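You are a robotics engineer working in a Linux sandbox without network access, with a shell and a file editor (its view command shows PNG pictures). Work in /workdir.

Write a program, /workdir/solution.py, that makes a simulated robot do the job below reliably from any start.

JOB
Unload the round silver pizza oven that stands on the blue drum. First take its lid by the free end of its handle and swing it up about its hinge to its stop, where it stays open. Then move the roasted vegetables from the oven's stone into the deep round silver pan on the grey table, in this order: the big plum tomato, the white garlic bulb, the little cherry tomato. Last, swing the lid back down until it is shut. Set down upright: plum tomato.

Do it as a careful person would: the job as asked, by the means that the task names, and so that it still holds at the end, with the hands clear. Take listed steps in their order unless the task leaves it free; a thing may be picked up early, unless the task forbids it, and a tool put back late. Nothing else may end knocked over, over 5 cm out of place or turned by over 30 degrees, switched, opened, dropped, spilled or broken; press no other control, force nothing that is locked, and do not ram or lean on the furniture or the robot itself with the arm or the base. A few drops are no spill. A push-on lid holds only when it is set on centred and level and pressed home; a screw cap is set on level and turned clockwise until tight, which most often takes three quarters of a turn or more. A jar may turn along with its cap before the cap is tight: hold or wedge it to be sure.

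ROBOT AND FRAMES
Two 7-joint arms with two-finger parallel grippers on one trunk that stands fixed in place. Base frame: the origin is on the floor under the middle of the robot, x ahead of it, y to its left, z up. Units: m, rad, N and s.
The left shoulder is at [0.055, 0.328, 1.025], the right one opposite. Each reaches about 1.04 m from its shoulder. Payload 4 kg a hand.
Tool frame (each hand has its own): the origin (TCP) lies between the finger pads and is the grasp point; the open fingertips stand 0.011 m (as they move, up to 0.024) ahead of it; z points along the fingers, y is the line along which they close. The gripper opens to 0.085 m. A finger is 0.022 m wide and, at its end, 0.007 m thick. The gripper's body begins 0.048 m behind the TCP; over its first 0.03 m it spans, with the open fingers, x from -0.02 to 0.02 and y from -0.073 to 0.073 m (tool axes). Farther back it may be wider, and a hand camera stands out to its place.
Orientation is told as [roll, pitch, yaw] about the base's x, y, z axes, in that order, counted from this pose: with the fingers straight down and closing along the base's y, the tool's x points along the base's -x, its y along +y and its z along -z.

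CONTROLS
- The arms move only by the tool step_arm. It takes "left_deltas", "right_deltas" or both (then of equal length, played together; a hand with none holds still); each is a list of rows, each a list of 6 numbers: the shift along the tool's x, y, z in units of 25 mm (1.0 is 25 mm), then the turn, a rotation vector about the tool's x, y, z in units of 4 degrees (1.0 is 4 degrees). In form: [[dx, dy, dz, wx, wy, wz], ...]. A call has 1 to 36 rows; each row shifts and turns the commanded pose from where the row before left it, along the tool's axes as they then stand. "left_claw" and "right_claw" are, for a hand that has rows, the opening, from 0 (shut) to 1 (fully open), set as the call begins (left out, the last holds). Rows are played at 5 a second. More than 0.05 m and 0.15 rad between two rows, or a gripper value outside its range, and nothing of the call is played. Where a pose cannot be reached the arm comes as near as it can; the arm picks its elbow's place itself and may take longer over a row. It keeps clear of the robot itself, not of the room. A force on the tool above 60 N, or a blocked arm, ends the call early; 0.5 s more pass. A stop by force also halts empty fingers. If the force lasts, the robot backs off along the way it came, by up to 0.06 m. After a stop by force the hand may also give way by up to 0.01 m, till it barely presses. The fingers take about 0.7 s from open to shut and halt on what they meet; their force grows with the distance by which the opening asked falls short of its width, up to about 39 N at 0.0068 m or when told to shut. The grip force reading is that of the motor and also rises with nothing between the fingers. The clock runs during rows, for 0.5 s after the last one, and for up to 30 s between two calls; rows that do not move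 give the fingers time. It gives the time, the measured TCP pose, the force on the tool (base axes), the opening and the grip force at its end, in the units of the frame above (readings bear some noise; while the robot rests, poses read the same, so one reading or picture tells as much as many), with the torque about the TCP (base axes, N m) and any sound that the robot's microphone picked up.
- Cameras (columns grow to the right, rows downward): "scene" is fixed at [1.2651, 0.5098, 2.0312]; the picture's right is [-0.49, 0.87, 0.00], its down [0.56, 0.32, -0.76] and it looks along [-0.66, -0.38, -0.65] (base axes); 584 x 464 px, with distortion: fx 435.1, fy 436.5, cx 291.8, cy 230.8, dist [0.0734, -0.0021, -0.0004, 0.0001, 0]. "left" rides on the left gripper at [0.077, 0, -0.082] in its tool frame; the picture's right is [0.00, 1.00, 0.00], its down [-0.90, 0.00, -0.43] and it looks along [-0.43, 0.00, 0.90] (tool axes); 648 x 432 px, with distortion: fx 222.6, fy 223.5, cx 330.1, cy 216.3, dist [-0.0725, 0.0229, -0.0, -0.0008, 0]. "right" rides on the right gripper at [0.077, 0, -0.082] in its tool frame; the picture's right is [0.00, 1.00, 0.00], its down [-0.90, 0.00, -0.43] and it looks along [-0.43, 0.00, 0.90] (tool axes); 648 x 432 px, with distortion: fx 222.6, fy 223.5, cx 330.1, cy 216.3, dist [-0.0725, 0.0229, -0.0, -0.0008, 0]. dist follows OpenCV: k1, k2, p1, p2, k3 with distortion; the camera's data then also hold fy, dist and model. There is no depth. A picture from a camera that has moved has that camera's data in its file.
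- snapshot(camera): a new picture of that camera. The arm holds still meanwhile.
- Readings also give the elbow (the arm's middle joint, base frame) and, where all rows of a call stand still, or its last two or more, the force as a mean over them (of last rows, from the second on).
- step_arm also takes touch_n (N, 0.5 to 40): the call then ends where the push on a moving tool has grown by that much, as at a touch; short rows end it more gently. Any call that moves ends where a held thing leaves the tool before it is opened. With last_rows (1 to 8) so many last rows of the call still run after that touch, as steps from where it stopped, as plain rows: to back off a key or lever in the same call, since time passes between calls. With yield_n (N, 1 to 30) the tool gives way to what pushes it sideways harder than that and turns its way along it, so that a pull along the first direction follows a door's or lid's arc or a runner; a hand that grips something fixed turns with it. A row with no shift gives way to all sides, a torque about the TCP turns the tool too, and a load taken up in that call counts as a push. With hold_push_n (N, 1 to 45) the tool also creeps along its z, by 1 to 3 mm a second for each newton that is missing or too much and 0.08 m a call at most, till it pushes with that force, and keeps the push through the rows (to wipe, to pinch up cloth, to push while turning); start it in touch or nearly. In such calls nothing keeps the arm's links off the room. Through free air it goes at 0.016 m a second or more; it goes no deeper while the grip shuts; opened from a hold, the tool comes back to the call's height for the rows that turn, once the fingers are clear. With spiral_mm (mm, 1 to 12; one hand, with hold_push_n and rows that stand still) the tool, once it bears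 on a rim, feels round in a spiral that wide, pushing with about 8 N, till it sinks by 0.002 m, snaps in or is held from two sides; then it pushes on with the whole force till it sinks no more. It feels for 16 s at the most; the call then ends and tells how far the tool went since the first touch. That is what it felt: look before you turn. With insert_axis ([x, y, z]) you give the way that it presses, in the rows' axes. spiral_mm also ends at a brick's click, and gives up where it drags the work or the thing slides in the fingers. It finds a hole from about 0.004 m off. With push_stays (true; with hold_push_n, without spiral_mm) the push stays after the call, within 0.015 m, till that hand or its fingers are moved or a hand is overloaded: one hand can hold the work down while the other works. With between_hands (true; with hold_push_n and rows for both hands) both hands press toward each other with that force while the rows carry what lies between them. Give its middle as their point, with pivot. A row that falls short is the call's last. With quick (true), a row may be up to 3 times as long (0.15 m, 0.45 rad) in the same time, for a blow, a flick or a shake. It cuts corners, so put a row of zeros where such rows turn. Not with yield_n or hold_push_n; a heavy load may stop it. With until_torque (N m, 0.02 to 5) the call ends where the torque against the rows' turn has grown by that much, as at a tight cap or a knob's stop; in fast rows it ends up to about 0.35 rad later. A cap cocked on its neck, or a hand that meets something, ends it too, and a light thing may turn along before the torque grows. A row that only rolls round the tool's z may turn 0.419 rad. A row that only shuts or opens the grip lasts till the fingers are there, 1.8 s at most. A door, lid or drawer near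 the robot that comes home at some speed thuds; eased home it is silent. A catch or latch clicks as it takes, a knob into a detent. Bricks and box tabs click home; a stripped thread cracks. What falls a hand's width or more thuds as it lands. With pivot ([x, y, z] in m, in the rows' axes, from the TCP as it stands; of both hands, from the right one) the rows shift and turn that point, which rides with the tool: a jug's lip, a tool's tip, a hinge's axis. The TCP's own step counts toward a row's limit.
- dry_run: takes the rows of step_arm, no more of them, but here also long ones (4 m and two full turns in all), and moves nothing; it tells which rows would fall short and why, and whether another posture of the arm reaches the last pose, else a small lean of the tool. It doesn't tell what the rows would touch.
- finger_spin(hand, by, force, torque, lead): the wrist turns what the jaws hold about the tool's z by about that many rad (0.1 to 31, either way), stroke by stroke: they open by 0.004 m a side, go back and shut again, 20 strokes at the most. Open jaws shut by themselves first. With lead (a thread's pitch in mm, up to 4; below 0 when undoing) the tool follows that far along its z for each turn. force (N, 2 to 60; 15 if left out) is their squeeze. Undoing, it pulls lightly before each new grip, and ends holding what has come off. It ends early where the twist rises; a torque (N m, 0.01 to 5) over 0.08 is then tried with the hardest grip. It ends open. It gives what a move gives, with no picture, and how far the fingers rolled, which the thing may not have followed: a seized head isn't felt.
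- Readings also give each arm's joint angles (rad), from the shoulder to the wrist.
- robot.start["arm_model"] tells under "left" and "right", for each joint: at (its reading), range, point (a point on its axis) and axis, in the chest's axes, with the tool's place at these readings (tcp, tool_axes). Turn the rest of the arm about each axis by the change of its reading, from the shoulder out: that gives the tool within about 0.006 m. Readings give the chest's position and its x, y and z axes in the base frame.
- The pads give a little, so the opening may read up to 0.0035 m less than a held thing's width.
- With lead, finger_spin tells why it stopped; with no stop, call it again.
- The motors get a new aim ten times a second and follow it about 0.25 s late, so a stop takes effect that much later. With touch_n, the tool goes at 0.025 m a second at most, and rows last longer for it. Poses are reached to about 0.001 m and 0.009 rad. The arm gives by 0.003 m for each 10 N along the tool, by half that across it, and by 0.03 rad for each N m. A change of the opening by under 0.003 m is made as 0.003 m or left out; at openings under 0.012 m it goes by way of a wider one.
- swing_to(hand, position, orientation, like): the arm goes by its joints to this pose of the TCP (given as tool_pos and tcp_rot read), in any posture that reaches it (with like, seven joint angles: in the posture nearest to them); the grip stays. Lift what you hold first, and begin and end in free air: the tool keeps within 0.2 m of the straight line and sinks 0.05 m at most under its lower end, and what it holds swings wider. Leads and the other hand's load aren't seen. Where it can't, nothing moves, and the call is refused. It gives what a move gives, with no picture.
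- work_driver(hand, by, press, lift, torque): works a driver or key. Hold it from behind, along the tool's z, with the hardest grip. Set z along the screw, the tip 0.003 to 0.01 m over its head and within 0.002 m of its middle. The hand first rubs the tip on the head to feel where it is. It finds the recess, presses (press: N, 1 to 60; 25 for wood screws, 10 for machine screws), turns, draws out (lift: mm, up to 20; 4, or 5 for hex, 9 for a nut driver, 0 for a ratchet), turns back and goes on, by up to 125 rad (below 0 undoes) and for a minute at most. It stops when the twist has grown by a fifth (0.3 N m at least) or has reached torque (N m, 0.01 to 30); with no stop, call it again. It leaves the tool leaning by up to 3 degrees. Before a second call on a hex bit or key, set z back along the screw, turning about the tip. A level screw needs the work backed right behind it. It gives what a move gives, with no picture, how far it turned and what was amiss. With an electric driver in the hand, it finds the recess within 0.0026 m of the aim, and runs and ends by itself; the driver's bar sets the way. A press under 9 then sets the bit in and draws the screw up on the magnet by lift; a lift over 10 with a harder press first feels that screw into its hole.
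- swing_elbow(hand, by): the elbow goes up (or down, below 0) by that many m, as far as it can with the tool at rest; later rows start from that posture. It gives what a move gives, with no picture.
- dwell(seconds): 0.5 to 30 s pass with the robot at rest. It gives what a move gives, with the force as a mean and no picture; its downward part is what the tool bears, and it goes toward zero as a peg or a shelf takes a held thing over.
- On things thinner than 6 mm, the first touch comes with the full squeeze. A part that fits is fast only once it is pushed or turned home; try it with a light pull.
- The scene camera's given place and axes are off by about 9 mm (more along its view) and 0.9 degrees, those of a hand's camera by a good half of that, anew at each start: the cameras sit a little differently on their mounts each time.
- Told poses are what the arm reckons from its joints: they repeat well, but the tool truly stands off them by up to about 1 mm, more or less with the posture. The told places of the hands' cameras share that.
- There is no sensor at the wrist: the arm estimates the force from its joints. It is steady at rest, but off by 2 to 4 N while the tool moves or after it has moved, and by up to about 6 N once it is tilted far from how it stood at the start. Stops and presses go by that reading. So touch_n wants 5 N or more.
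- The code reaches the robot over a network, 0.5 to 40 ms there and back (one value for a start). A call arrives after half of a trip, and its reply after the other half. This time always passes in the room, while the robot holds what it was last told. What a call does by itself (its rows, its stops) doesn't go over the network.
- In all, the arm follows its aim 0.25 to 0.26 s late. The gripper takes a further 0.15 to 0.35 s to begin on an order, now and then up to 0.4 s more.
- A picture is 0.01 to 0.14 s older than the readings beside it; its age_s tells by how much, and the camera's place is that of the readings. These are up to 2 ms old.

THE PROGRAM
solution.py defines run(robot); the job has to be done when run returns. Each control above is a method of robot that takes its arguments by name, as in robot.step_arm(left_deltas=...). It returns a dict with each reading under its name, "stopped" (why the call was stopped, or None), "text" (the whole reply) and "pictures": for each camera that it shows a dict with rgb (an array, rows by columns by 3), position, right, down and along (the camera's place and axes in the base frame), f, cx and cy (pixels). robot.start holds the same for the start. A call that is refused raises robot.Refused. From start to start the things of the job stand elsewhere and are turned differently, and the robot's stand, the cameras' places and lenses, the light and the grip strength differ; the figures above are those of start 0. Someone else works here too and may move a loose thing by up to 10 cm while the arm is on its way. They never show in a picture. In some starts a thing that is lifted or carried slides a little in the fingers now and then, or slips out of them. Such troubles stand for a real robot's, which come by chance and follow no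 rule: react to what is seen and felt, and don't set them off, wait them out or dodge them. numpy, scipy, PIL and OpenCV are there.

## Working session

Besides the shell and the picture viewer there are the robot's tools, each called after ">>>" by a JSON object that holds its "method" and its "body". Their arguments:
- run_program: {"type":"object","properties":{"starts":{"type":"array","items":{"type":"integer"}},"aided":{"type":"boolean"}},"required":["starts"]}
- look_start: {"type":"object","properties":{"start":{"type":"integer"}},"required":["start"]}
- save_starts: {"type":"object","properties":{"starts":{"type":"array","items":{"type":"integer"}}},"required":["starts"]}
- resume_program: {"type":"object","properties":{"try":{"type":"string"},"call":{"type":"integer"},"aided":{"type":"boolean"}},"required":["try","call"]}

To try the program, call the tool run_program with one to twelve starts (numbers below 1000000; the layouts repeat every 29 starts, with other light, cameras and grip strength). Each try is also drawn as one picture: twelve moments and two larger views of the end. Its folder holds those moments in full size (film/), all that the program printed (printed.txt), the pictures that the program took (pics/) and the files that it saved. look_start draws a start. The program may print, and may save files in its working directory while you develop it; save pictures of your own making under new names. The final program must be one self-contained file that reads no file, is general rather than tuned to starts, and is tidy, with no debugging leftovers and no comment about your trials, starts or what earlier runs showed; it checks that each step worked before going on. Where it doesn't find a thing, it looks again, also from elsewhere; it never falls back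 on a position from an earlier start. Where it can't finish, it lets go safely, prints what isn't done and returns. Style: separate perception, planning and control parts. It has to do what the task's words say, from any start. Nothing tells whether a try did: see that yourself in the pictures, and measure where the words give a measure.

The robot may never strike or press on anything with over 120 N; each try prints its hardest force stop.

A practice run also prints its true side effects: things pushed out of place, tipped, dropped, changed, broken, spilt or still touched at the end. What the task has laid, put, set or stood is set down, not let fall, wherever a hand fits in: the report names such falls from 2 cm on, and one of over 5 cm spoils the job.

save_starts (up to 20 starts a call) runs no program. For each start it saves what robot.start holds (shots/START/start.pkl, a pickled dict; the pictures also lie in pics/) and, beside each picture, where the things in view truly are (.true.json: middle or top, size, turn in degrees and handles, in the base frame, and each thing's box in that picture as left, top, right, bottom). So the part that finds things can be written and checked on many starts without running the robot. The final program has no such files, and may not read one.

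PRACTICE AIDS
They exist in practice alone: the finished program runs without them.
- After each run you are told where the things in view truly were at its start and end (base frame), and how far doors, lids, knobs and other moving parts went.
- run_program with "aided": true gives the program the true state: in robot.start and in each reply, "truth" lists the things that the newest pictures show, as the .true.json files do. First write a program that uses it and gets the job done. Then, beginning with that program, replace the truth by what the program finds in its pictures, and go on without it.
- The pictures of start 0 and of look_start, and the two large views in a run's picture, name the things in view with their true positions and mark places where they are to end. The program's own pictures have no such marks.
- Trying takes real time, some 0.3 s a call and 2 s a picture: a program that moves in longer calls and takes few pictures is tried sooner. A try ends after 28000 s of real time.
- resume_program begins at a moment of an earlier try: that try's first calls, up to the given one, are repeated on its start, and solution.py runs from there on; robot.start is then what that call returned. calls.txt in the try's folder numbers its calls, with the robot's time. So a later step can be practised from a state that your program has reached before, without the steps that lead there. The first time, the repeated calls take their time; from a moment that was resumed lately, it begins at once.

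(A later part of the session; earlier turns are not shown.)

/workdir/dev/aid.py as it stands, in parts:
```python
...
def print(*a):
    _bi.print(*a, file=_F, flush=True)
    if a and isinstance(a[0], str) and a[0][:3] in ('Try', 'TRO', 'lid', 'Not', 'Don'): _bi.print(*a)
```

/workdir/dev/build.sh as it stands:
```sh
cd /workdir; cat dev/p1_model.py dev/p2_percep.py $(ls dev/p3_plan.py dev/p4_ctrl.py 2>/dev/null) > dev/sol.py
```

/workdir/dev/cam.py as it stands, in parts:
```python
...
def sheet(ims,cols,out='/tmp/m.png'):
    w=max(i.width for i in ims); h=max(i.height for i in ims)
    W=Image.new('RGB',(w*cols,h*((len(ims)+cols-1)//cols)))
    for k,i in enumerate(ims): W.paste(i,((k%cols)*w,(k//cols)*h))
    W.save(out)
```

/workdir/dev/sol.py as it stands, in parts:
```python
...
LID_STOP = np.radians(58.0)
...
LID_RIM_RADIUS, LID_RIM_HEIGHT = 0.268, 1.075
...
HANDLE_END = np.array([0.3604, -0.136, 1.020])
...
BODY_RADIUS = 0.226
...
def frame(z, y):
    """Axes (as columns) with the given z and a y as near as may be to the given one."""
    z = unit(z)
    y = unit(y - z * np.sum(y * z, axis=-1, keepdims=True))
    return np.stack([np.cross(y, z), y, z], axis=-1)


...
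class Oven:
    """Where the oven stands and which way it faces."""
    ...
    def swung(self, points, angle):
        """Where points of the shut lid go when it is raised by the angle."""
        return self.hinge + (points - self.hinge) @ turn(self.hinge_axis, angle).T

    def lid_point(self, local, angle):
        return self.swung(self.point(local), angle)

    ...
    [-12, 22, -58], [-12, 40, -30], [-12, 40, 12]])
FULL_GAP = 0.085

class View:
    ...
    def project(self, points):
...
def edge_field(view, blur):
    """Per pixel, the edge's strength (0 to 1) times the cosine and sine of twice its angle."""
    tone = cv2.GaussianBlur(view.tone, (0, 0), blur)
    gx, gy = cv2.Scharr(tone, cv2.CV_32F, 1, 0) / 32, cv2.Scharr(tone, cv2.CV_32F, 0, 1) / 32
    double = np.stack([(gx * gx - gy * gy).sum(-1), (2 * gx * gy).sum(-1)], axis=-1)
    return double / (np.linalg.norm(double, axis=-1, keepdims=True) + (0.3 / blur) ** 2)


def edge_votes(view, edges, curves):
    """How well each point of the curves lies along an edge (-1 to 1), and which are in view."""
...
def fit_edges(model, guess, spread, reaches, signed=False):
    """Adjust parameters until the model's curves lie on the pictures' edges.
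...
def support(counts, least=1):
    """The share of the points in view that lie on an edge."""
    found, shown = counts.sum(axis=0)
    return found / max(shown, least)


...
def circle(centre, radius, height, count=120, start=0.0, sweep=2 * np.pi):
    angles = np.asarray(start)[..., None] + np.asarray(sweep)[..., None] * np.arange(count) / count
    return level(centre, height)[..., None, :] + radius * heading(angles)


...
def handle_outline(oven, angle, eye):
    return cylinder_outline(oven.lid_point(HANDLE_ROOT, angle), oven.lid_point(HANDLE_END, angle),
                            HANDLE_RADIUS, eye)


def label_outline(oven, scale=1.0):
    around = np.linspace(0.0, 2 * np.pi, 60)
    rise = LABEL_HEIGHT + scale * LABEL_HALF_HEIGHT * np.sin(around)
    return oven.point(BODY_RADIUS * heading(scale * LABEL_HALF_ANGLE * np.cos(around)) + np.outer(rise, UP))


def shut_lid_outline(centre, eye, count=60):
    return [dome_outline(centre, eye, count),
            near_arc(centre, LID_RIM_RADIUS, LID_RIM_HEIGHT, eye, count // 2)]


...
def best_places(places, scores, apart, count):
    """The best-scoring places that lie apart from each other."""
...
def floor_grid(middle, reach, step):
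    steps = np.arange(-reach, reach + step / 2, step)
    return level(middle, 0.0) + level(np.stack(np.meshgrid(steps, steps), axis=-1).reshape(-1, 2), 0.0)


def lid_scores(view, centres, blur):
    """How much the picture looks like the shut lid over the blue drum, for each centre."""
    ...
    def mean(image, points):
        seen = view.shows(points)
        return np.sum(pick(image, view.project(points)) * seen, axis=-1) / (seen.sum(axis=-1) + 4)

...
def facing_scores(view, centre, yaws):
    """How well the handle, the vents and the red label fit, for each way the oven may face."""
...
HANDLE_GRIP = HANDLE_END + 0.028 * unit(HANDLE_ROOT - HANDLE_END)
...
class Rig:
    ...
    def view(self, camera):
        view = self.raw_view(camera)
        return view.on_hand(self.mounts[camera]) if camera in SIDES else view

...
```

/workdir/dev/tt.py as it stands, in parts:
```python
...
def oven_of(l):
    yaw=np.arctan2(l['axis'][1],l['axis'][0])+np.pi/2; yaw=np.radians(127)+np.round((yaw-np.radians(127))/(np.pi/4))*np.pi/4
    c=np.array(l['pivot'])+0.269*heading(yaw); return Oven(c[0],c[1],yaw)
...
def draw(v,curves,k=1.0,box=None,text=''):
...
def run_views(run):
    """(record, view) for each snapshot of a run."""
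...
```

View /tmp/m.png

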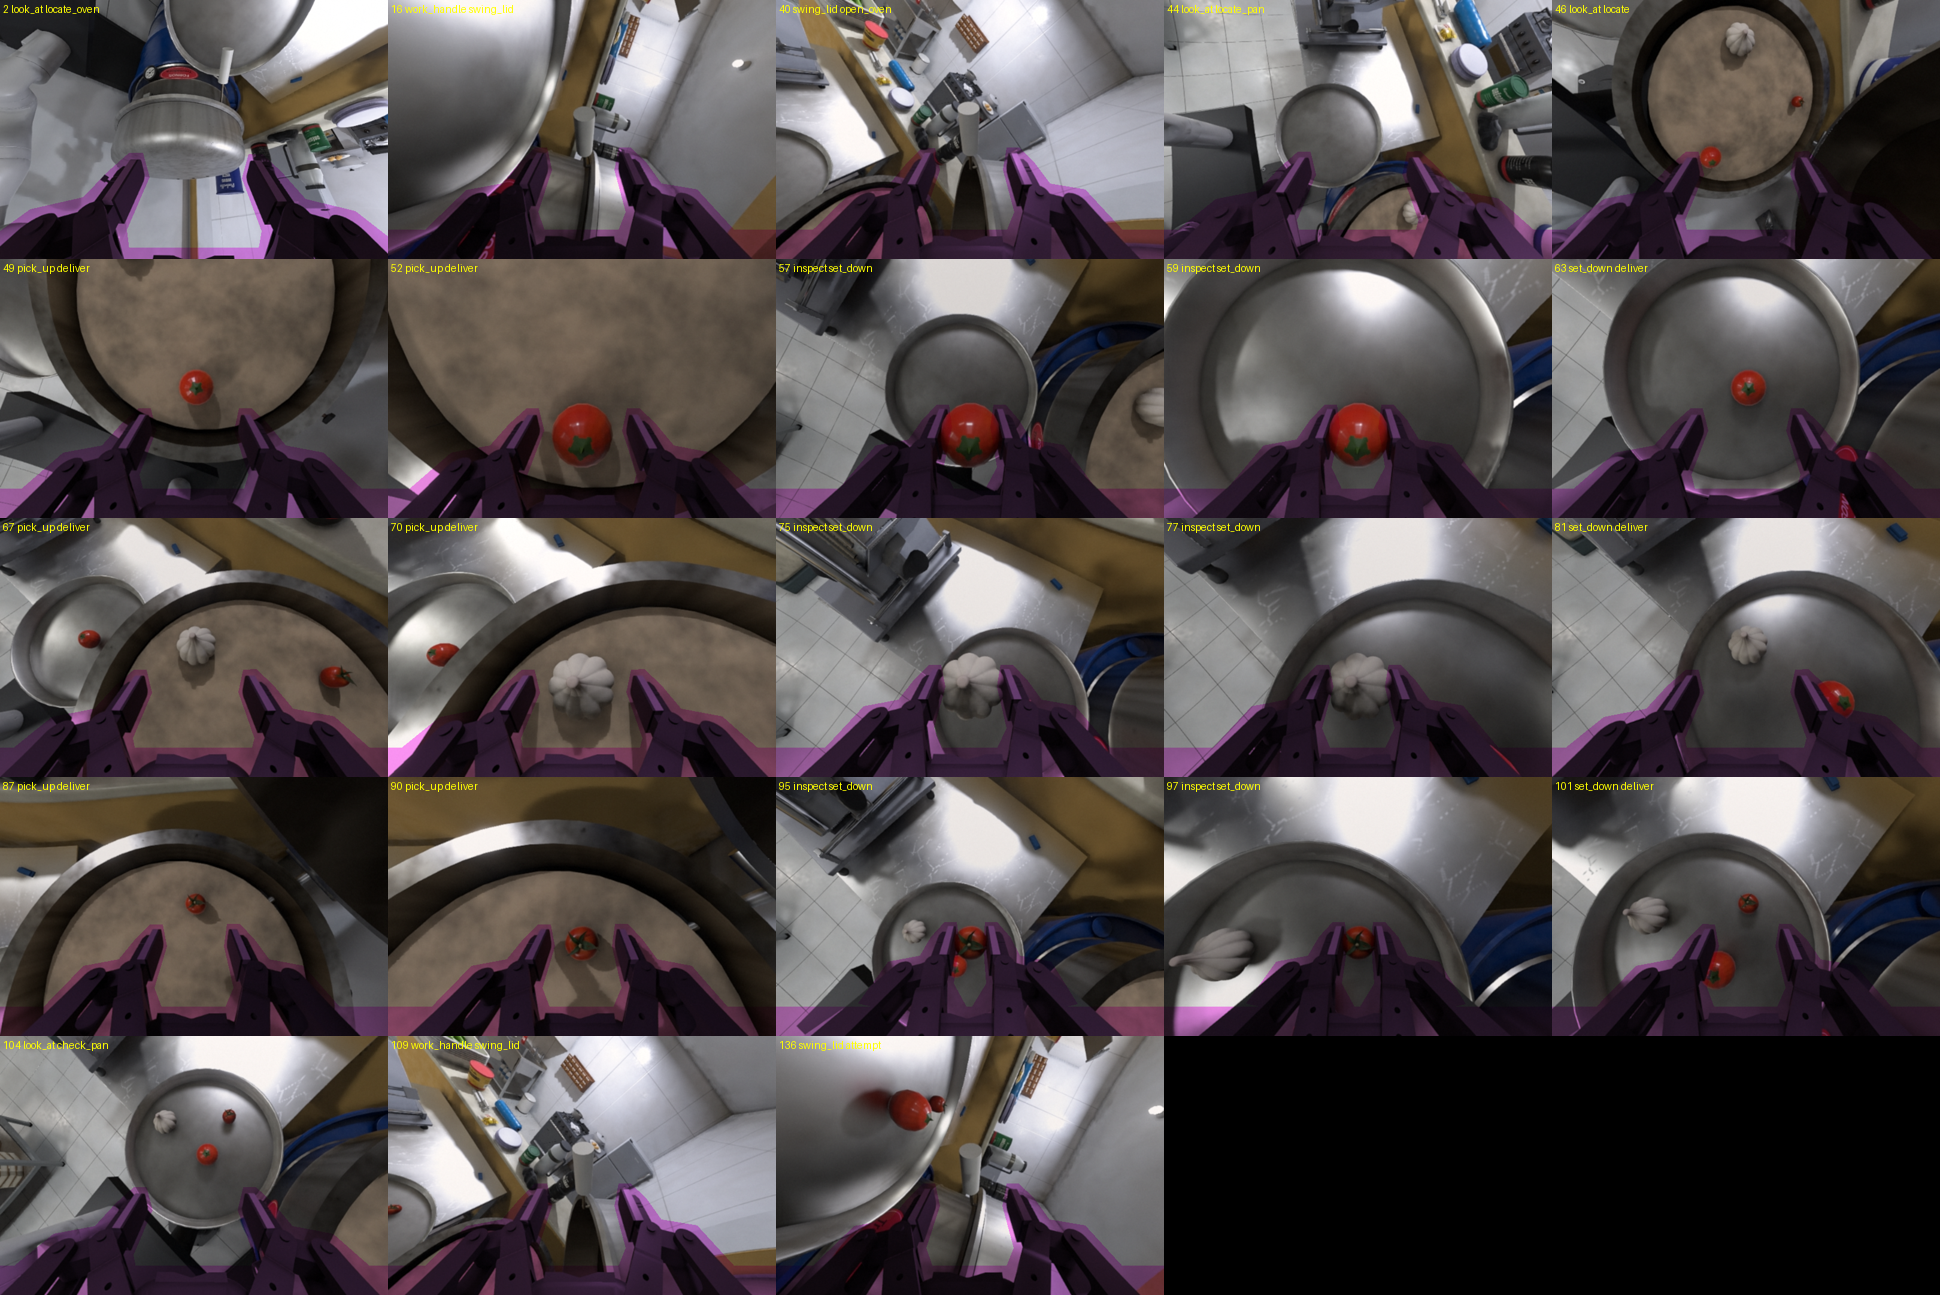

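```bash
cd /workdir/dev; cat > t.py <<'E'
from tt import *
import collections
for r in sorted(glob.glob('/workdir/runs/*/views.pkl')):
    r=r.split('/')[-2]
    try:
        L=[(d['stack'][3],d['stack'][4]) for d,v in run_views(r)]
        print(r,len(L),dict(collections.Counter(a+'/'+b for a,b in L)))
    except Exception as e: print(r,'ERR',repr(e)[:80])
E
python3 t.py | cut -c1-330; python3 -c "
from tt import *
d,v=next(run_views('019_start4'))
for k,t in d['T'].items(): print(t)
" | cut -c1-420
```

```text
007_start0 31 {'look_at/locate_oven': 1, 'work_handle/swing_lid': 1, 'swing_lid/run': 1, 'look_at/locate_pan': 1, 'look_at/locate': 9, 'pick_up/deliver': 10, 'set_down/deliver': 8}
015_start0 22 {'look_at/locate_oven': 1, 'work_handle/swing_lid': 2, 'swing_lid/run': 2, 'look_at/locate_pan': 1, 'look_at/locate': 1, 'pick_up/deliver': 3, 'set_down/deliver': 12}
015_start1 22 {'look_at/locate_oven': 1, 'work_handle/swing_lid': 2, 'swing_lid/run': 2, 'look_at/locate_pan': 1, 'look_at/locate': 1, 'pick_up/deliver': 3, 'set_down/deliver': 12}
015_start26 22 {'look_at/locate_oven': 1, 'work_handle/swing_lid': 2, 'swing_lid/run': 2, 'look_at/locate_pan': 1, 'look_at/locate': 1, 'pick_up/deliver': 3, 'set_down/deliver': 12}
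015_start3 13 {'look_at/locate_oven': 1, 'work_handle/swing_lid': 4, 'lid_angle_seen/swing_lid': 8}
015_start7 22 {'look_at/locate_oven': 1, 'work_handle/swing_lid': 2, 'swing_lid/run': 2, 'look_at/locate_pan': 1, 'look_at/locate': 1, 'pick_up/deliver': 3, 'set_down/deliver': 12}
015_start9 22 {'look_at/locate_oven': 1, 'work_handle/swing_lid': 2, 'swing_lid/run': 2, 'look_at/locate_pan': 1, 'look_at/locate': 1, 'pick_up/deliver': 3, 'set_down/deliver': 12}
018_start3 4 {'look_at/locate_oven': 1, 'work_handle/_run': 1, '_run/run': 2}
018_start32 1 {'look_at/locate_oven': 1}
018_start9 5 {'look_at/locate_oven': 1, 'work_handle/_run': 2, '_run/run': 2}
019_start32 26 {'look_at/locate_oven': 1, 'work_handle/swing_lid': 3, 'swing_lid/open_oven': 3, 'look_at/locate_pan': 1, 'look_at/locate': 1, 'pick_up/deliver': 6, 'inspect/set_down': 6, 'set_down/deliver': 3, 'look_at/check_pan': 1, 'swing_lid/attempt': 1}
019_start4 23 {'look_at/locate_oven': 1, 'work_handle/swing_lid': 2, 'swing_lid/open_oven': 1, 'look_at/locate_pan': 1, 'look_at/locate': 1, 'pick_up/deliver': 6, 'inspect/set_down': 6, 'set_down/deliver': 3, 'look_at/check_pan': 1, 'swing_lid/attempt': 1}
{'name': 'pizza oven lid', 'centre': [0.615, -0.189, 1.183], 'handles': [[0.533, 0.139, 1.03]], 'moves': 'turns', 'axis': [0.8, 0.6, 0.0], 'pivot': [0.779, -0.413, 1.073], 'now': -0.0, 'shut_open': [0.0, 58.0]}
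{'name': 'deep pizza pan', 'centre': [0.512, 0.217, 0.92], 'size': [0.36, 0.351, 0.031], 'yaw': -55.0, 'tilt': 0, 'foot_top_z': [0.905, 0.936]}
{'name': 'oven gas knob', 'centre': [0.532, -0.561, 0.949], 'handles': [[0.531, -0.562, 0.95]], 'moves': 'turns', 'axis': [-0.31, -0.67, 0.67], 'pivot': [0.545, -0.532, 0.92], 'now': -0.0, 'shut_open': [0.0, 180.0]}
{'name': 'crumpled paper towel', 'centre': [0.615, -0.468, 0.872], 'corners': [[0.673, -0.451, 0.868], [0.564, -0.435, 0.869], [0.557, -0.486, 0.869], [0.665, -0.502, 0.869]], 'top_z': 0.878, 'own_corners': [[0.564, -0.435, 0.869], [0.557, -0.486, 0.869], [0.665, -0.502, 0.869], [0.673, -0.451, 0.868]], 'lies_open': 0.99}
{'name': 'oven igniter key', 'centre': [0.413, -0.088, 1.026], 'handles': [[0.409, -0.087, 1.026]], 'moves': 'slides', 'axis': [0.88, -0.47, 0.0], 'now': -0.0, 'shut_open': [0.0, 0.003]}
```

```bash
cd /workdir/dev; cat >> p2_percep.py <<'E'


def mean_votes(view, edges, curves):
    """How well a group of curves, or a stack of such groups, lies along edges."""
    votes, shown = edge_votes(view, edges, curves)
    return votes.sum(axis=(-1, -2)) / (0.7 * shown.sum(axis=(-1, -2)) + 0.3 * shown.shape[-1] * shown.shape[-2])


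def shut_oven_model(views):
    """The outlines of the lid, its handle and the label, for the oven's x, y and yaw."""
    def model(place):
        oven = Oven(*place[:3])
        return [(view, curve) for view in views
                for curve in (*shut_lid_outline(oven.centre, view.position, 90),
                              *handle_outline(oven, 0.0, view.position), label_outline(oven))]
    return model


def find_shut_oven(views, guess):
    """The shut oven near the guess, in hand cameras' views of its front; None if it isn't there."""
    centres = floor_grid(guess.centre, 0.08, 0.004)
    scores = sum(lid_scores(view, centres, 1.6) for view in views)
    yaws = guess.place[2] + np.radians(np.arange(-12.0, 12.1, 0.5))
    fits = []
    for centre, _ in best_places(centres, scores, 0.02, 3):
        yaw = yaws[np.argmax(sum(facing_scores(view, centre, yaws) for view in views))]
        place, counts = fit_edges(shut_oven_model(views), [*centre[:2], yaw], [0.01, 0.01, 0.03], (5, 3, 2))
        counts = counts.reshape(len(views), -1, 2).sum(axis=0)
        fits.append((support(counts[:2], 60), support(counts[2:6], 60), support(counts[6:], 30), place))
    lid, handle, label, place = max(fits, key=lambda fit: sum(fit[:3]))
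    DBG[:] = lid, handle, label
    return Oven(*place)
E
sed -i 's/^FULL_GAP = 0.085/FULL_GAP = 0.085\nDBG = []/' p2_percep.py; sh build.sh
cat > t6.py <<'E'
from tt import *
import sol
rng=np.random.default_rng(0); ims=[]
for r in sorted(glob.glob('/workdir/runs/*/views.pkl')):
    r=r.split('/')[-2]
    d,v=next(run_views(r)); T=oven_of(d['T']['pizza oven lid'])
    out=[]
    for k in range(3):
        g=Oven(*(T.place+rng.uniform(-1,1,3)*[.04,.04,.07])); t=time.time()
        o=find_shut_oven([v],g); 
        out.append(f"{((o.place-T.place)*[1000,1000,57.3]).round(1)} {np.round(sol.DBG,2)}" if o else f'None {np.round(sol.DBG,2)}')
    print(r,*out,round(time.time()-t,1))
    ims.append(draw(v,[(c,'lime') for _,c in shut_oven_model([v])((o or T).place)],0.75,text=r))
sheet(ims[:16],4)
E
python3 t6.py
```

```text
007_start0 [-1.6  0.9  0. ] [0.74 0.9  0.75] [-1.6  0.9  0. ] [0.77 0.91 0.77] [-1.5  0.9  0.1] [0.78 0.86 0.75] 0.9
015_start0 [-1.6  0.5  0. ] [0.83 0.92 0.75] [-1.7  0.5  0. ] [0.85 0.92 0.73] [0.9 0.7 0.4] [0.59 0.99 0.43] 0.8
015_start1 [-2.5 -0.8 -0.2] [0.96 0.97 0.6 ] [-3.2  0.3 -1.8] [0.95 0.5  0.78] [-2.6 -0.8 -0.2] [0.96 0.97 0.6 ] 0.9
015_start26 [ 2.   0.3 -0.1] [0.91 0.96 0.68] [ 2.   0.2 -0. ] [0.9  0.96 0.72] [ 2.   0.1 -0. ] [0.9  0.95 0.73] 0.9
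015_start3 [-0.6 -0.9  0.2] [0.8  0.8  0.25] [-0.7 -0.9  0.2] [0.82 0.78 0.28] [-0.7 -0.9  0.2] [0.8  0.8  0.28] 0.9
015_start7 [1.5 2.6 0.2] [0.89 0.83 0.62] [1.5 2.6 0.2] [0.88 0.82 0.63] [1.4 2.6 0.2] [0.89 0.83 0.67] 0.7
015_start9 [-2.7 -1.5 -0.3] [0.9  0.93 0.68] [-2.7 -1.5 -0.3] [0.91 0.95 0.67] [-2.7 -1.5 -0.2] [0.91 0.94 0.67] 0.7
018_start3 [-0.7 -0.7  0.2] [0.8  0.95 0.27] [-0.6 -0.7  0.2] [0.79 0.94 0.28] [-0.7 -0.7  0.2] [0.8  0.95 0.27] 0.8
018_start32 [ 1.6 -0.7 -0.3] [0.98 0.92 0.42] [ 1.6 -0.7 -0.3] [0.99 0.91 0.42] [ 1.6 -0.7 -0.3] [0.98 0.92 0.42] 0.8
018_start9 [-2.8 -2.1 -0.3] [0.9  0.97 0.73] [-2.8 -2.1 -0.3] [0.9  0.97 0.68] [-2.8 -2.1 -0.3] [0.9  0.97 0.72] 0.8
019_start32 [ 2.1 -0.4 -0.3] [0.99 0.95 0.43] [ 2.  -0.4 -0.3] [0.99 0.96 0.42] [ 2.1 -0.4 -0.3] [0.99 0.95 0.43] 0.8
019_start4 [-2.3  3.1 -0.1] [0.57 0.96 0.52] [-2.3  3.1 -0.1] [0.57 0.96 0.52] [-2.3  3.1 -0.1] [0.57 0.96 0.53] 0.8
```

View /tmp/m.png

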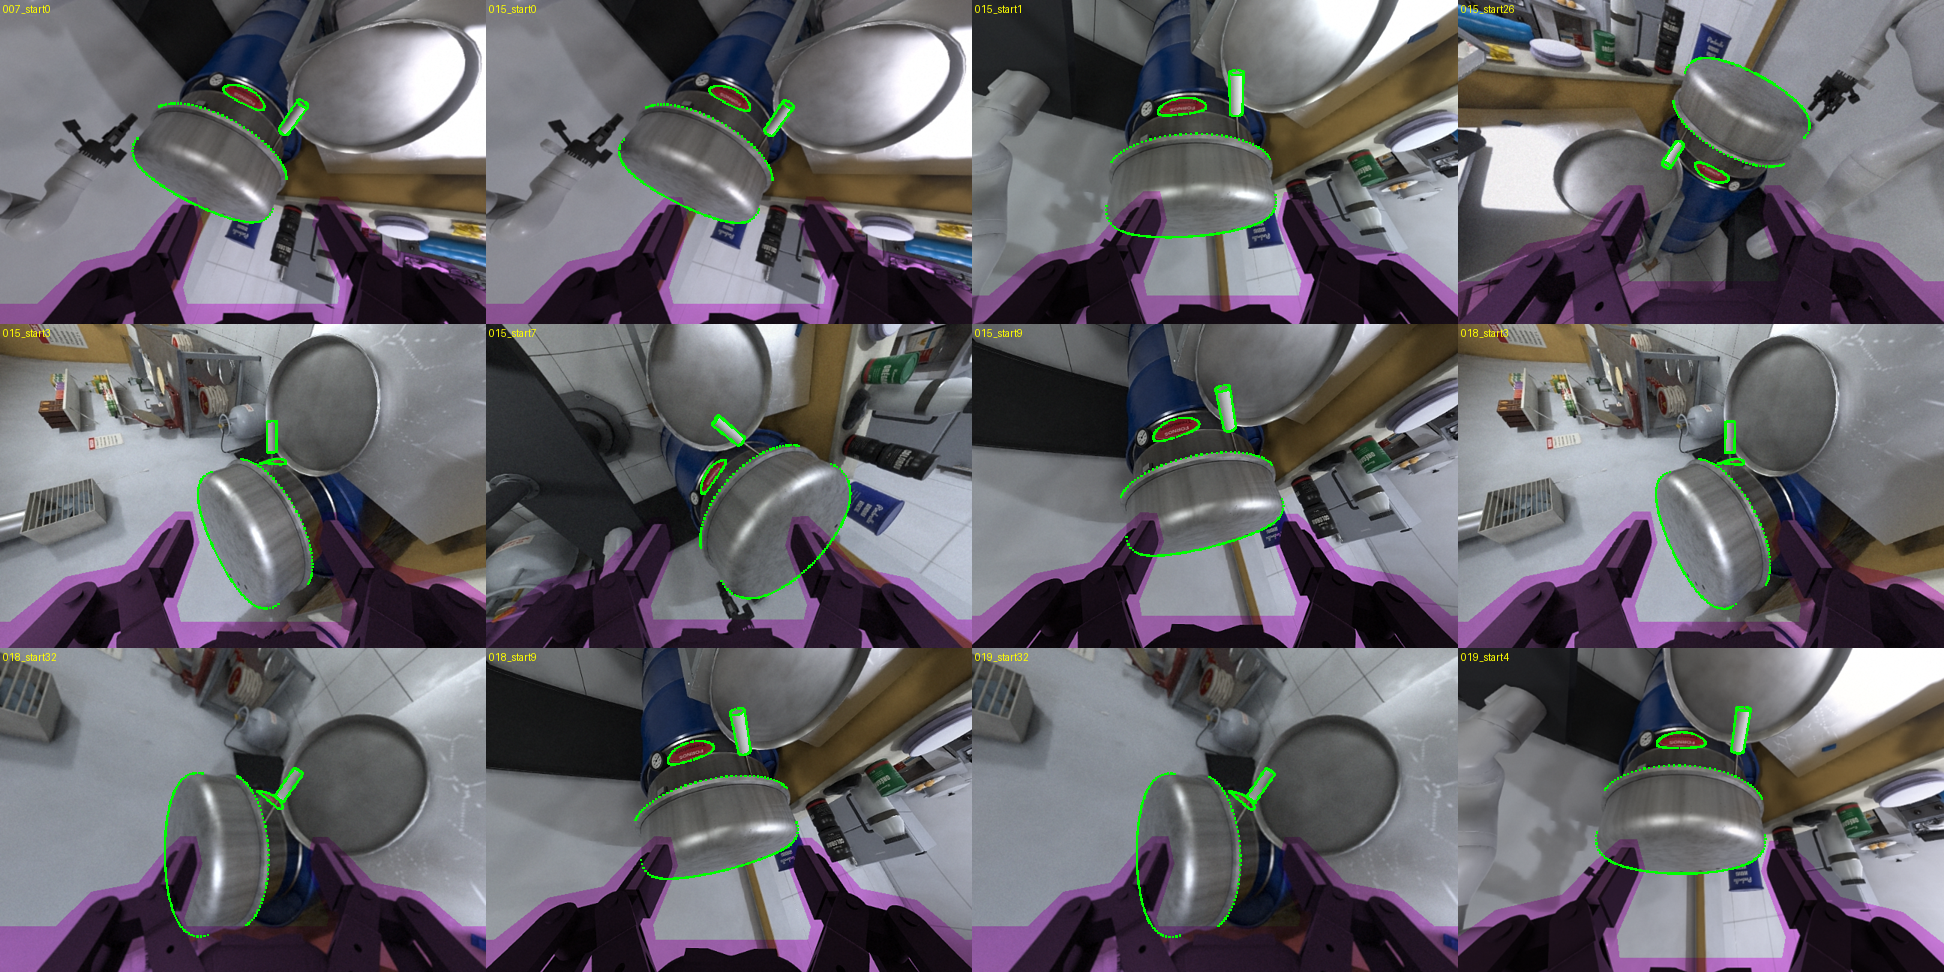

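```bash
cd /workdir/dev; python3 - <<'E'
s=open('p2_percep.py').read()
i=s.index('def mean_votes')
s=s[:i]+'''def oven_outlines(oven, angle, eye):
    """The lid's two outlines, the handle's four and, where it faces the camera, the label's."""
    shut_eye = oven.swung(eye, -angle)
    lid = shut_lid_outline(oven.centre, shut_eye, 90)
    if shut_eye[2] < LID_RIM_HEIGHT - 0.02:
        lid[1] = circle(oven.centre, LID_RIM_RADIUS, LID_RIM_HEIGHT, 45)
    facing = (eye - oven.centre) @ oven.front > BODY_RADIUS + 0.08
    return ([oven.swung(curve, angle) for curve in lid] + handle_outline(oven, angle, eye)
            + [label_outline(oven) if facing else np.tile(eye, (60, 1))])


def fit_oven(sights, oven, spread, reaches):
    """Fit the oven to (view, lid angle) pairs; returns it with the counts of the lid and the handle per pair."""
    def model(place):
        return [(view, curve) for view, angle in sights
                for curve in oven_outlines(Oven(*place), angle, view.position)]

    place, counts = fit_edges(model, oven.place, spread, reaches)
    counts = counts.reshape(len(sights), -1, 2)
    return Oven(*place), counts[:, :2].sum(axis=1), counts[:, 2:6].sum(axis=1)


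def find_shut_oven(views, guess):
    """The shut oven near the guess, in hand cameras' views of its front; None if it isn't there."""
    centres = floor_grid(guess.centre, 0.08, 0.004)
    yaws = guess.place[2] + np.radians(np.arange(-12.0, 12.1, 0.5))
    fits = []
    for centre, _ in best_places(centres, sum(lid_scores(view, centres, 1.6) for view in views), 0.02, 2):
        for way, _ in best_places(heading(yaws), sum(facing_scores(view, centre, yaws) for view in views), 0.015, 3):
            start = Oven(centre[0], centre[1], np.arctan2(way[1], way[0]))
            oven, lid, handle = fit_oven([(view, 0.0) for view in views], start, [0.01, 0.01, 0.03], (5, 3, 2))
            fits.append((support(lid, 80), support(handle, 80), oven))
    lid, handle, oven = max(fits, key=lambda fit: fit[0] + fit[1])
    DBG[:] = lid, handle
    return oven if lid > 0.5 and handle > 0.7 else None


def refine_oven(views, close_view, oven, angle):
    """The oven with a close view of its handle taken into account, if that shows the handle clearly."""
    sights = [(view, 0.0) for view in views] + [(close_view, angle)]
    refined, _, handle = fit_oven(sights, oven, [0.002, 0.002, 0.005], (5, 3, 2))
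    DBG[:] = support(handle[-1:], 60),
    return refined if support(handle[-1:], 60) > 0.5 else oven


def find_lid_angle(views, oven):
    """How far the lid stands open; None if the views don't show it."""
    angles = np.radians(np.arange(-0.5, 59.0, 0.25))
    scores = np.zeros(len(angles))
    for view in views:
        edges = edge_field(view, 2.0)
        for index, angle in enumerate(angles):
            votes = [edge_votes(view, edges, curve)[0] for curve in oven_outlines(oven, angle, view.position)[:6]]
            scores[index] += np.concatenate(votes).sum()

    def model(angle):
        return [(view, curve) for view in views for curve in oven_outlines(oven, angle[0], view.position)[:6]]

    (angle,), counts = fit_edges(model, [angles[np.argmax(scores)]], [0.01], (4, 3))
    counts = counts.reshape(len(views), -1, 2)
    DBG[:] = scores.max(), np.max(scores[np.abs(angles - angle) > 0.05]), support(counts[:, :2].sum(axis=1), 80), support(counts[:, 2:].sum(axis=1), 80)
    return float(np.clip(angle, 0.0, LID_STOP))
'''
open('p2_percep.py','w').write(s)
E
sh build.sh
cat > t6.py <<'E'
from tt import *
import sol
rng=np.random.default_rng(0); ims=[]
def hl(o,T,a): return ((o.lid_point(HANDLE_GRIP,a)-T.lid_point(HANDLE_GRIP,a))*1000).round(1)
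for r in sorted(glob.glob('/workdir/runs/*/views.pkl')):
    r=r.split('/')[-2]
    L=list(run_views(r)); d,v0=L[0]; T=oven_of(d['T']['pizza oven lid'])
    g=Oven(*(T.place+rng.uniform(-1,1,3)*[.04,.04,.07])); t=time.time()
    o=find_shut_oven([v0],g)
    print(r,f"{((o.place-T.place)*[1000,1000,57.3]).round(1)} {hl(o,T,0)} {np.round(sol.DBG,2)}" if o else f'None {np.round(sol.DBG,2)}',round(time.time()-t,1))
    for d,v in L[1:]:
        if d['stack'][3]=='work_handle' and 'pizza oven lid' in d['T']:
            a=np.radians(d['T']['pizza oven lid']['now']); t=time.time(); a0=0 if a<.02 else LID_STOP if a>1 else a
            o2=refine_oven([v0],v,o,a0); print('   refine',round(np.degrees(a),1),hl(o,T,a),hl(o2,T,a),np.round(sol.DBG,2),round(time.time()-t,1))
            c=v.project(T.lid_point(HANDLE_GRIP,a))
            if len(ims)<20 and r!='015_start3': ims.append(draw(v,[(c,'lime') for c in oven_outlines(o2,a0,v.position)],1.5,box=(c[0]-125,c[1]-90,c[0]+125,c[1]+90),text=r))
sheet(ims,5)
E
python3 t6.py
```

```text
007_start0 [-1.6  0.9  0. ] [-1.9  0.9  0. ] [0.74 0.9 ] 1.0
   refine -0.0 [-1.9  0.9  0. ] [-1.6  1.4  0. ] [0.55] 0.2
015_start0 [-1.6  0.5  0. ] [-1.7  0.5  0. ] [0.84 0.93] 1.0
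   refine -0.0 [-1.7  0.5  0. ] [-1.5  1.3  0. ] [0.58] 0.2
   refine 57.8 [-1.7  0.5  0. ] [-2.4  2.9 -0. ] [0.75] 0.2
015_start1 [-2.6 -0.8 -0.2] [-1.1 -0.4  0. ] [0.96 0.97] 0.9
   refine -0.0 [-1.1 -0.4  0. ] [-1.1 -0.5  0. ] [0.93] 0.1
   refine 57.8 [-1.9 -1.  -0. ] [-2.5  0.  -0. ] [0.55] 0.2
015_start26 [ 2.   0.2 -0. ] [ 2.2  0.1 -0. ] [0.9  0.96] 1.0
   refine -0.0 [ 2.2  0.1 -0. ] [1.5 0.7 0. ] [0.91] 0.1
   refine 57.8 [ 2.   0.1 -0. ] [0.1 3.9 0. ] [0.72] 0.2
015_start3 [-0.7 -0.9  0.2] [ 0.7 -0.5  0. ] [0.81 0.79] 0.9
   refine -0.0 [ 0.7 -0.5  0. ] [-0.1 -0.3 -0. ] [0.68] 0.2
   refine -0.0 [ 0.7 -0.5  0. ] [ 0.  -0.2 -0. ] [0.91] 0.2
   refine -0.0 [ 0.7 -0.5  0. ] [-0.1 -0.3  0. ] [0.9] 0.2
   refine -0.0 [ 0.7 -0.5  0. ] [-0.  -0.2  0. ] [0.83] 0.1
015_start7 [1.4 2.6 0.2] [0.3 2.3 0. ] [0.87 0.83] 0.9
   refine -0.0 [0.3 2.3 0. ] [0.3 2.3 0. ] [0.33] 0.1
   refine 57.8 [0.9 2.8 0. ] [0.9 2.8 0. ] [0.42] 0.2
015_start9 [-2.7 -1.5 -0.3] [-1.9 -0.1  0. ] [0.91 0.94] 0.9
   refine -0.0 [-1.9 -0.1  0. ] [-2.3 -0.4  0. ] [0.94] 0.1
   refine 57.7 [-2.  -1.2  0. ] [-1.8 -1.   0. ] [0.77] 0.1
018_start3 [-0.7 -0.7  0.2] [ 0.6 -0.4  0. ] [0.83 0.94] 0.9
   refine -0.0 [ 0.6 -0.4  0. ] [-0.6 -0.3  0. ] [0.67] 0.2
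018_start32 [ 1.6 -0.7 -0.3] [-0.2 -1.1  0. ] [0.98 0.92] 0.9
018_start9 [-2.8 -2.1 -0.3] [-1.9 -0.5  0. ] [0.9  0.97] 0.8
   refine -0.0 [-1.9 -0.5  0. ] [-1.4 -0.9  0. ] [0.92] 0.1
   refine 57.8 [-2.  -1.7  0. ] [-2.1 -1.   0. ] [0.76] 0.1
019_start32 [ 2.  -0.4 -0.3] [ 0.1 -0.9  0. ] [0.99 0.96] 1.0
   refine -0.0 [ 0.1 -0.9  0. ] [-0.4 -1.6  0. ] [0.79] 0.2
   refine -0.0 [ 0.1 -0.9  0. ] [-0.1 -1.3  0. ] [0.52] 0.2
   refine 57.8 [ 1.1 -0.1  0. ] [ 1.1 -0.1  0. ] [0.5] 0.2
019_start4 [-2.3  3.1 -0.1] [-1.9  3.2  0. ] [0.56 0.97] 1.1
   refine -0.0 [-1.9  3.2  0. ] [-1.9  3.2  0. ] [0.17] 0.2
   refine 57.8 [-2.1  3.   0. ] [-2.1  3.   0. ] [0.48] 0.2
```

View /tmp/m.png

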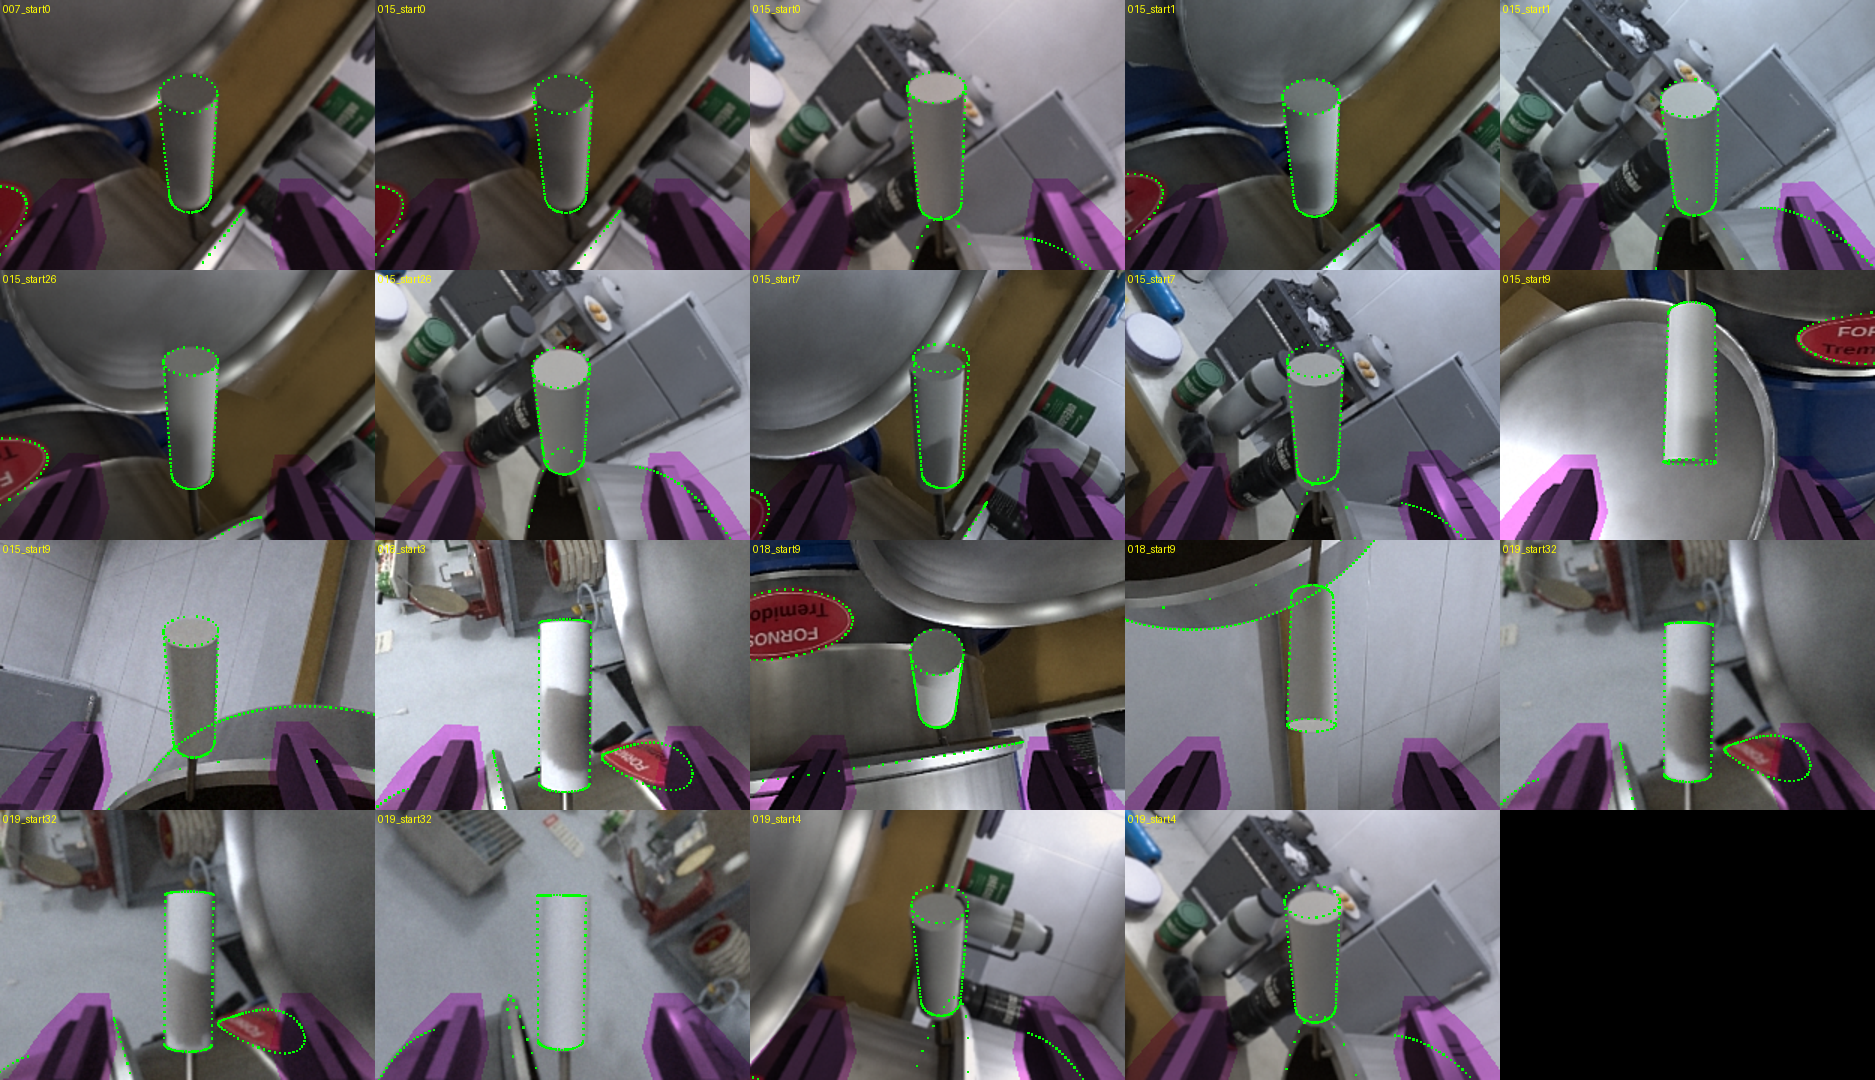

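```bash
cd /workdir/dev; python3 - <<'E'
s=open('p2_percep.py').read()
i=s.index('def fit_oven'); j=s.index('def find_lid_angle')
s=s[:i]+'''def lid_support(counts):
    """How well the lid and how well its handle are borne out, from the counts of `oven_outlines`."""
    counts = counts.reshape(-1, 7, 2).sum(axis=0)
    return support(counts[:2], 80), support(counts[2:6], 80)


def find_shut_oven(views, guess):
    """The shut oven near the guess, in hand cameras' views of its front; None if it isn't there."""
    def model(place):
        return [(view, curve) for view in views for curve in oven_outlines(Oven(*place), 0.0, view.position)]

    centres = floor_grid(guess.centre, 0.08, 0.004)
    yaws = guess.place[2] + np.radians(np.arange(-12.0, 12.1, 0.5))
    fits = []
    for centre, _ in best_places(centres, sum(lid_scores(view, centres, 1.6) for view in views), 0.02, 2):
        for way, _ in best_places(heading(yaws), sum(facing_scores(view, centre, yaws) for view in views), 0.015, 3):
            place, counts = fit_edges(model, [*centre[:2], np.arctan2(way[1], way[0])], [0.01, 0.01, 0.03], (5, 3, 2))
            fits.append((*lid_support(counts), place))
    lid, handle, place = max(fits, key=lambda fit: fit[0] + fit[1])
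    DBG[:] = lid, handle
    return Oven(*place) if lid > 0.45 and handle > 0.7 else None


def find_handle_shift(view, oven, angle):
    """How far the handle stands off its expected place, where a close view shows that clearly."""
    def model(shift):
        return [(view, curve + shift) for curve in handle_outline(oven, angle, view.position - shift)]

    across = frame(oven.lid_point(HANDLE_END, angle) - view.position, view.axes[:, 1])
    shifts = floor_grid(np.zeros(3), 0.008, 0.0007) @ across.T
    curves = np.array(handle_outline(oven, angle, view.position))
    votes, _ = edge_votes(view, edge_field(view, 1.4), curves + shifts[:, None, None])
    likeliest = shifts[np.argmax(votes.mean(axis=(1, 2)) - 10 * np.linalg.norm(shifts, axis=1))]
    shift, counts = fit_edges(model, likeliest, [0.0007] * 3, (3, 2))
    DBG[:] = support(counts, 60),
    return shift if support(counts, 60) > 0.5 else np.zeros(3)


'''+s[j:]
s=s.replace('''oven_outlines(oven, angle[0], view.position)[:6]]

    (angle,), counts = fit_edges(model, [angles[np.argmax(scores)]], [0.01], (4, 3))
    counts = counts.reshape(len(views), -1, 2)
    DBG[:] = scores.max(), np.max(scores[np.abs(angles - angle) > 0.05]), support(counts[:, :2].sum(axis=1), 80), support(counts[:, 2:].sum(axis=1), 80)
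''','''oven_outlines(oven, angle[0], view.position)]

    (angle,), counts = fit_edges(model, [angles[np.argmax(scores)]], [0.01], (4, 3))
    DBG[:] = scores.max(), np.max(scores[np.abs(angles - angle) > 0.05]), *lid_support(counts)
''')
open('p2_percep.py','w').write(s)
E
sh build.sh
cat > t6.py <<'E'
from tt import *
import sol
rng=np.random.default_rng(0); ims=[]
def hl(o,T,a0,a): return ((o.lid_point(HANDLE_GRIP,a0)-T.lid_point(HANDLE_GRIP,a))*1000).round(1)
for r in sorted(glob.glob('/workdir/runs/*/views.pkl')):
    r=r.split('/')[-2]
    L=list(run_views(r)); d,v0=L[0]; T=oven_of(d['T']['pizza oven lid'])
    o=find_shut_oven([v0],Oven(*(T.place+rng.uniform(-1,1,3)*[.04,.04,.07]))); print(r); a=0
    for d,v in L[1:]:
        if 'pizza oven lid' in d['T']: a=np.radians(d['T']['pizza oven lid']['now'])
        a0=0 if a<.02 else LID_STOP if a>1 else a
        if d['stack'][3]=='work_handle':
            s=find_handle_shift(v,o,a0); print('   shift',round(np.degrees(a),1),hl(o,T,a0,a),hl(o,T,a0,a)+(s*1000).round(1),np.round(sol.DBG,2))
        elif d['stack'][3] in('swing_lid','_run','lid_angle_seen') and d['camera']!='scene':
            t=time.time(); f=find_lid_angle([v],o); print('   angle',d['n'],round(np.degrees(a),1),f if f is None else round(np.degrees(f),1),np.round(sol.DBG,2),round(time.time()-t,1))
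E
python3 t6.py
```

```text
007_start0
   shift -0.0 [-1.9  0.9  0. ] [-1.1  2.7 -1. ] [0.94]
   angle 41 57.8 41.2 [41.7  36.44  0.25  0.14] 0.3
015_start0
   shift -0.0 [-1.7  0.5  0. ] [-0.9  2.6 -1. ] [0.95]
   angle 38 57.8 41.3 [40.55 35.61  0.29  0.14] 0.3
   shift 57.8 [-0.6 -0.9  1.3] [-0.6  1.7  0.6] [0.76]
   angle 131 -0.0 0.1 [53.   23.85  0.    0.5 ] 0.3
015_start1
   shift -0.0 [-1.1 -0.4  0. ] [ 0.3 -1.  -0.7] [0.93]
   angle 38 57.8 57.9 [45.7  42.59  0.09  0.77] 0.3
   shift 57.8 [-0.9 -2.4  1.3] [-0.1 -1.6 -0.4] [0.82]
   angle 145 -0.0 0.0 [78.28 23.04  0.25  0.9 ] 0.3
015_start26
   shift -0.0 [ 2.2  0.1 -0. ] [ 1.7  0.  -0.7] [0.97]
   angle 43 57.8 57.7 [60.28 25.3   0.08  0.62] 0.3
   shift 57.8 [ 1.8 -1.6  1.3] [ 0.8  0.8 -0.9] [0.77]
   angle 138 -0.0 0.0 [79.33 29.77  0.3   0.95] 0.3
015_start3
   shift -0.0 [ 0.7 -0.5  0. ] [ 0.2  1.6 -0.9] [0.77]
   angle 26 -0.0 0.0 [0. 0. 0. 0.] 0.3
   angle 27 -0.0 0.0 [93.82 31.88  0.48  0.61] 0.3
   shift -0.0 [ 0.7 -0.5  0. ] [ 0.3  1.5 -0.8] [0.93]
   angle 39 -0.0 0.0 [0. 0. 0. 0.] 0.3
   angle 40 -0.0 0.0 [90.4  25.66  0.44  0.71] 0.3
   shift -0.0 [ 0.7 -0.5  0. ] [ 0.4  1.6 -0.9] [0.91]
   angle 52 -0.0 0.0 [0. 0. 0. 0.] 0.3
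   angle 53 -0.0 0.0 [89.02 28.31  0.44  0.7 ] 0.3
   shift -0.0 [ 0.7 -0.5  0. ] [ 0.3  1.6 -0.9] [0.89]
   angle 65 -0.0 0.0 [0. 0. 0. 0.] 0.3
   angle 66 -0.0 0.0 [90.94 27.97  0.46  0.64] 0.3
015_start7
   shift -0.0 [0.3 2.3 0. ] [-0.2 -2.6 -0.3] [0.96]
   angle 40 57.8 41.0 [31.94 26.39  0.18  0.14] 0.3
   shift 57.8 [2.  1.4 1.3] [-0.8 -2.4 -0.2] [0.85]
   angle 136 -0.0 0.0 [43.49 22.44  0.02  0.3 ] 0.3
015_start9
   shift -0.0 [-1.9 -0.1  0. ] [-1.8 -0.6 -0.5] [0.93]
   angle 41 57.7 57.9 [142.73  57.58   0.38   0.54] 0.3
   shift 57.7 [ 0.5 -1.5  1.9] [ 2.5 -1.5  1.1] [0.99]
   angle 149 -0.0 0.1 [101.04   3.28   0.57   0.88] 0.3
018_start3
   shift -0.0 [ 0.6 -0.4  0. ] [ 0.2  1.1 -1. ] [0.86]
   angle 45 57.8 0.0 [0. 0. 0. 0.] 0.3
   angle 46 57.8 57.9 [31.94 24.15  0.24  0.56] 0.3
018_start32
018_start9
   shift -0.0 [-1.9 -0.5  0. ] [-1.1 -1.  -0.5] [0.94]
   angle 40 57.8 58.0 [91.98 66.5   0.7   0.56] 0.3
   angle 41 57.8 58.0 [18.62 18.42  0.12  0.  ] 0.3
   shift 57.8 [-0.3 -2.   1.3] [-0.8 -1.3  1.2] [0.73]
019_start32
   shift -0.0 [ 0.1 -0.9  0. ] [-0.9 -2.1 -0.6] [0.86]
   angle 19 -0.0 0.0 [0. 0. 0. 0.] 0.3
   angle 20 -0.0 0.0 [36.46 13.6   0.09  0.65] 0.3
   shift -0.0 [ 0.1 -0.9  0. ] [-1.1 -1.9 -1. ] [0.85]
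   angle 50 57.8 57.7 [54.15 21.07  0.09  0.81] 0.3
   shift 57.8 [0.1 1.3 1.3] [ 0.8 -0.9 -0.9] [0.65]
   angle 150 -0.0 0.0 [64.81 14.73  0.18  0.84] 0.3
019_start4
   shift -0.0 [-1.9  3.2  0. ] [-0.4 -0.9 -0.2] [0.94]
   angle 40 57.8 58.0 [42.84 27.73  0.18  0.46] 0.3
   shift 57.8 [-1.1  1.7  1.3] [-1.  -1.5  0.3] [0.81]
   angle 136 -0.0 0.0 [43.2  14.69  0.08  0.52] 0.3
```

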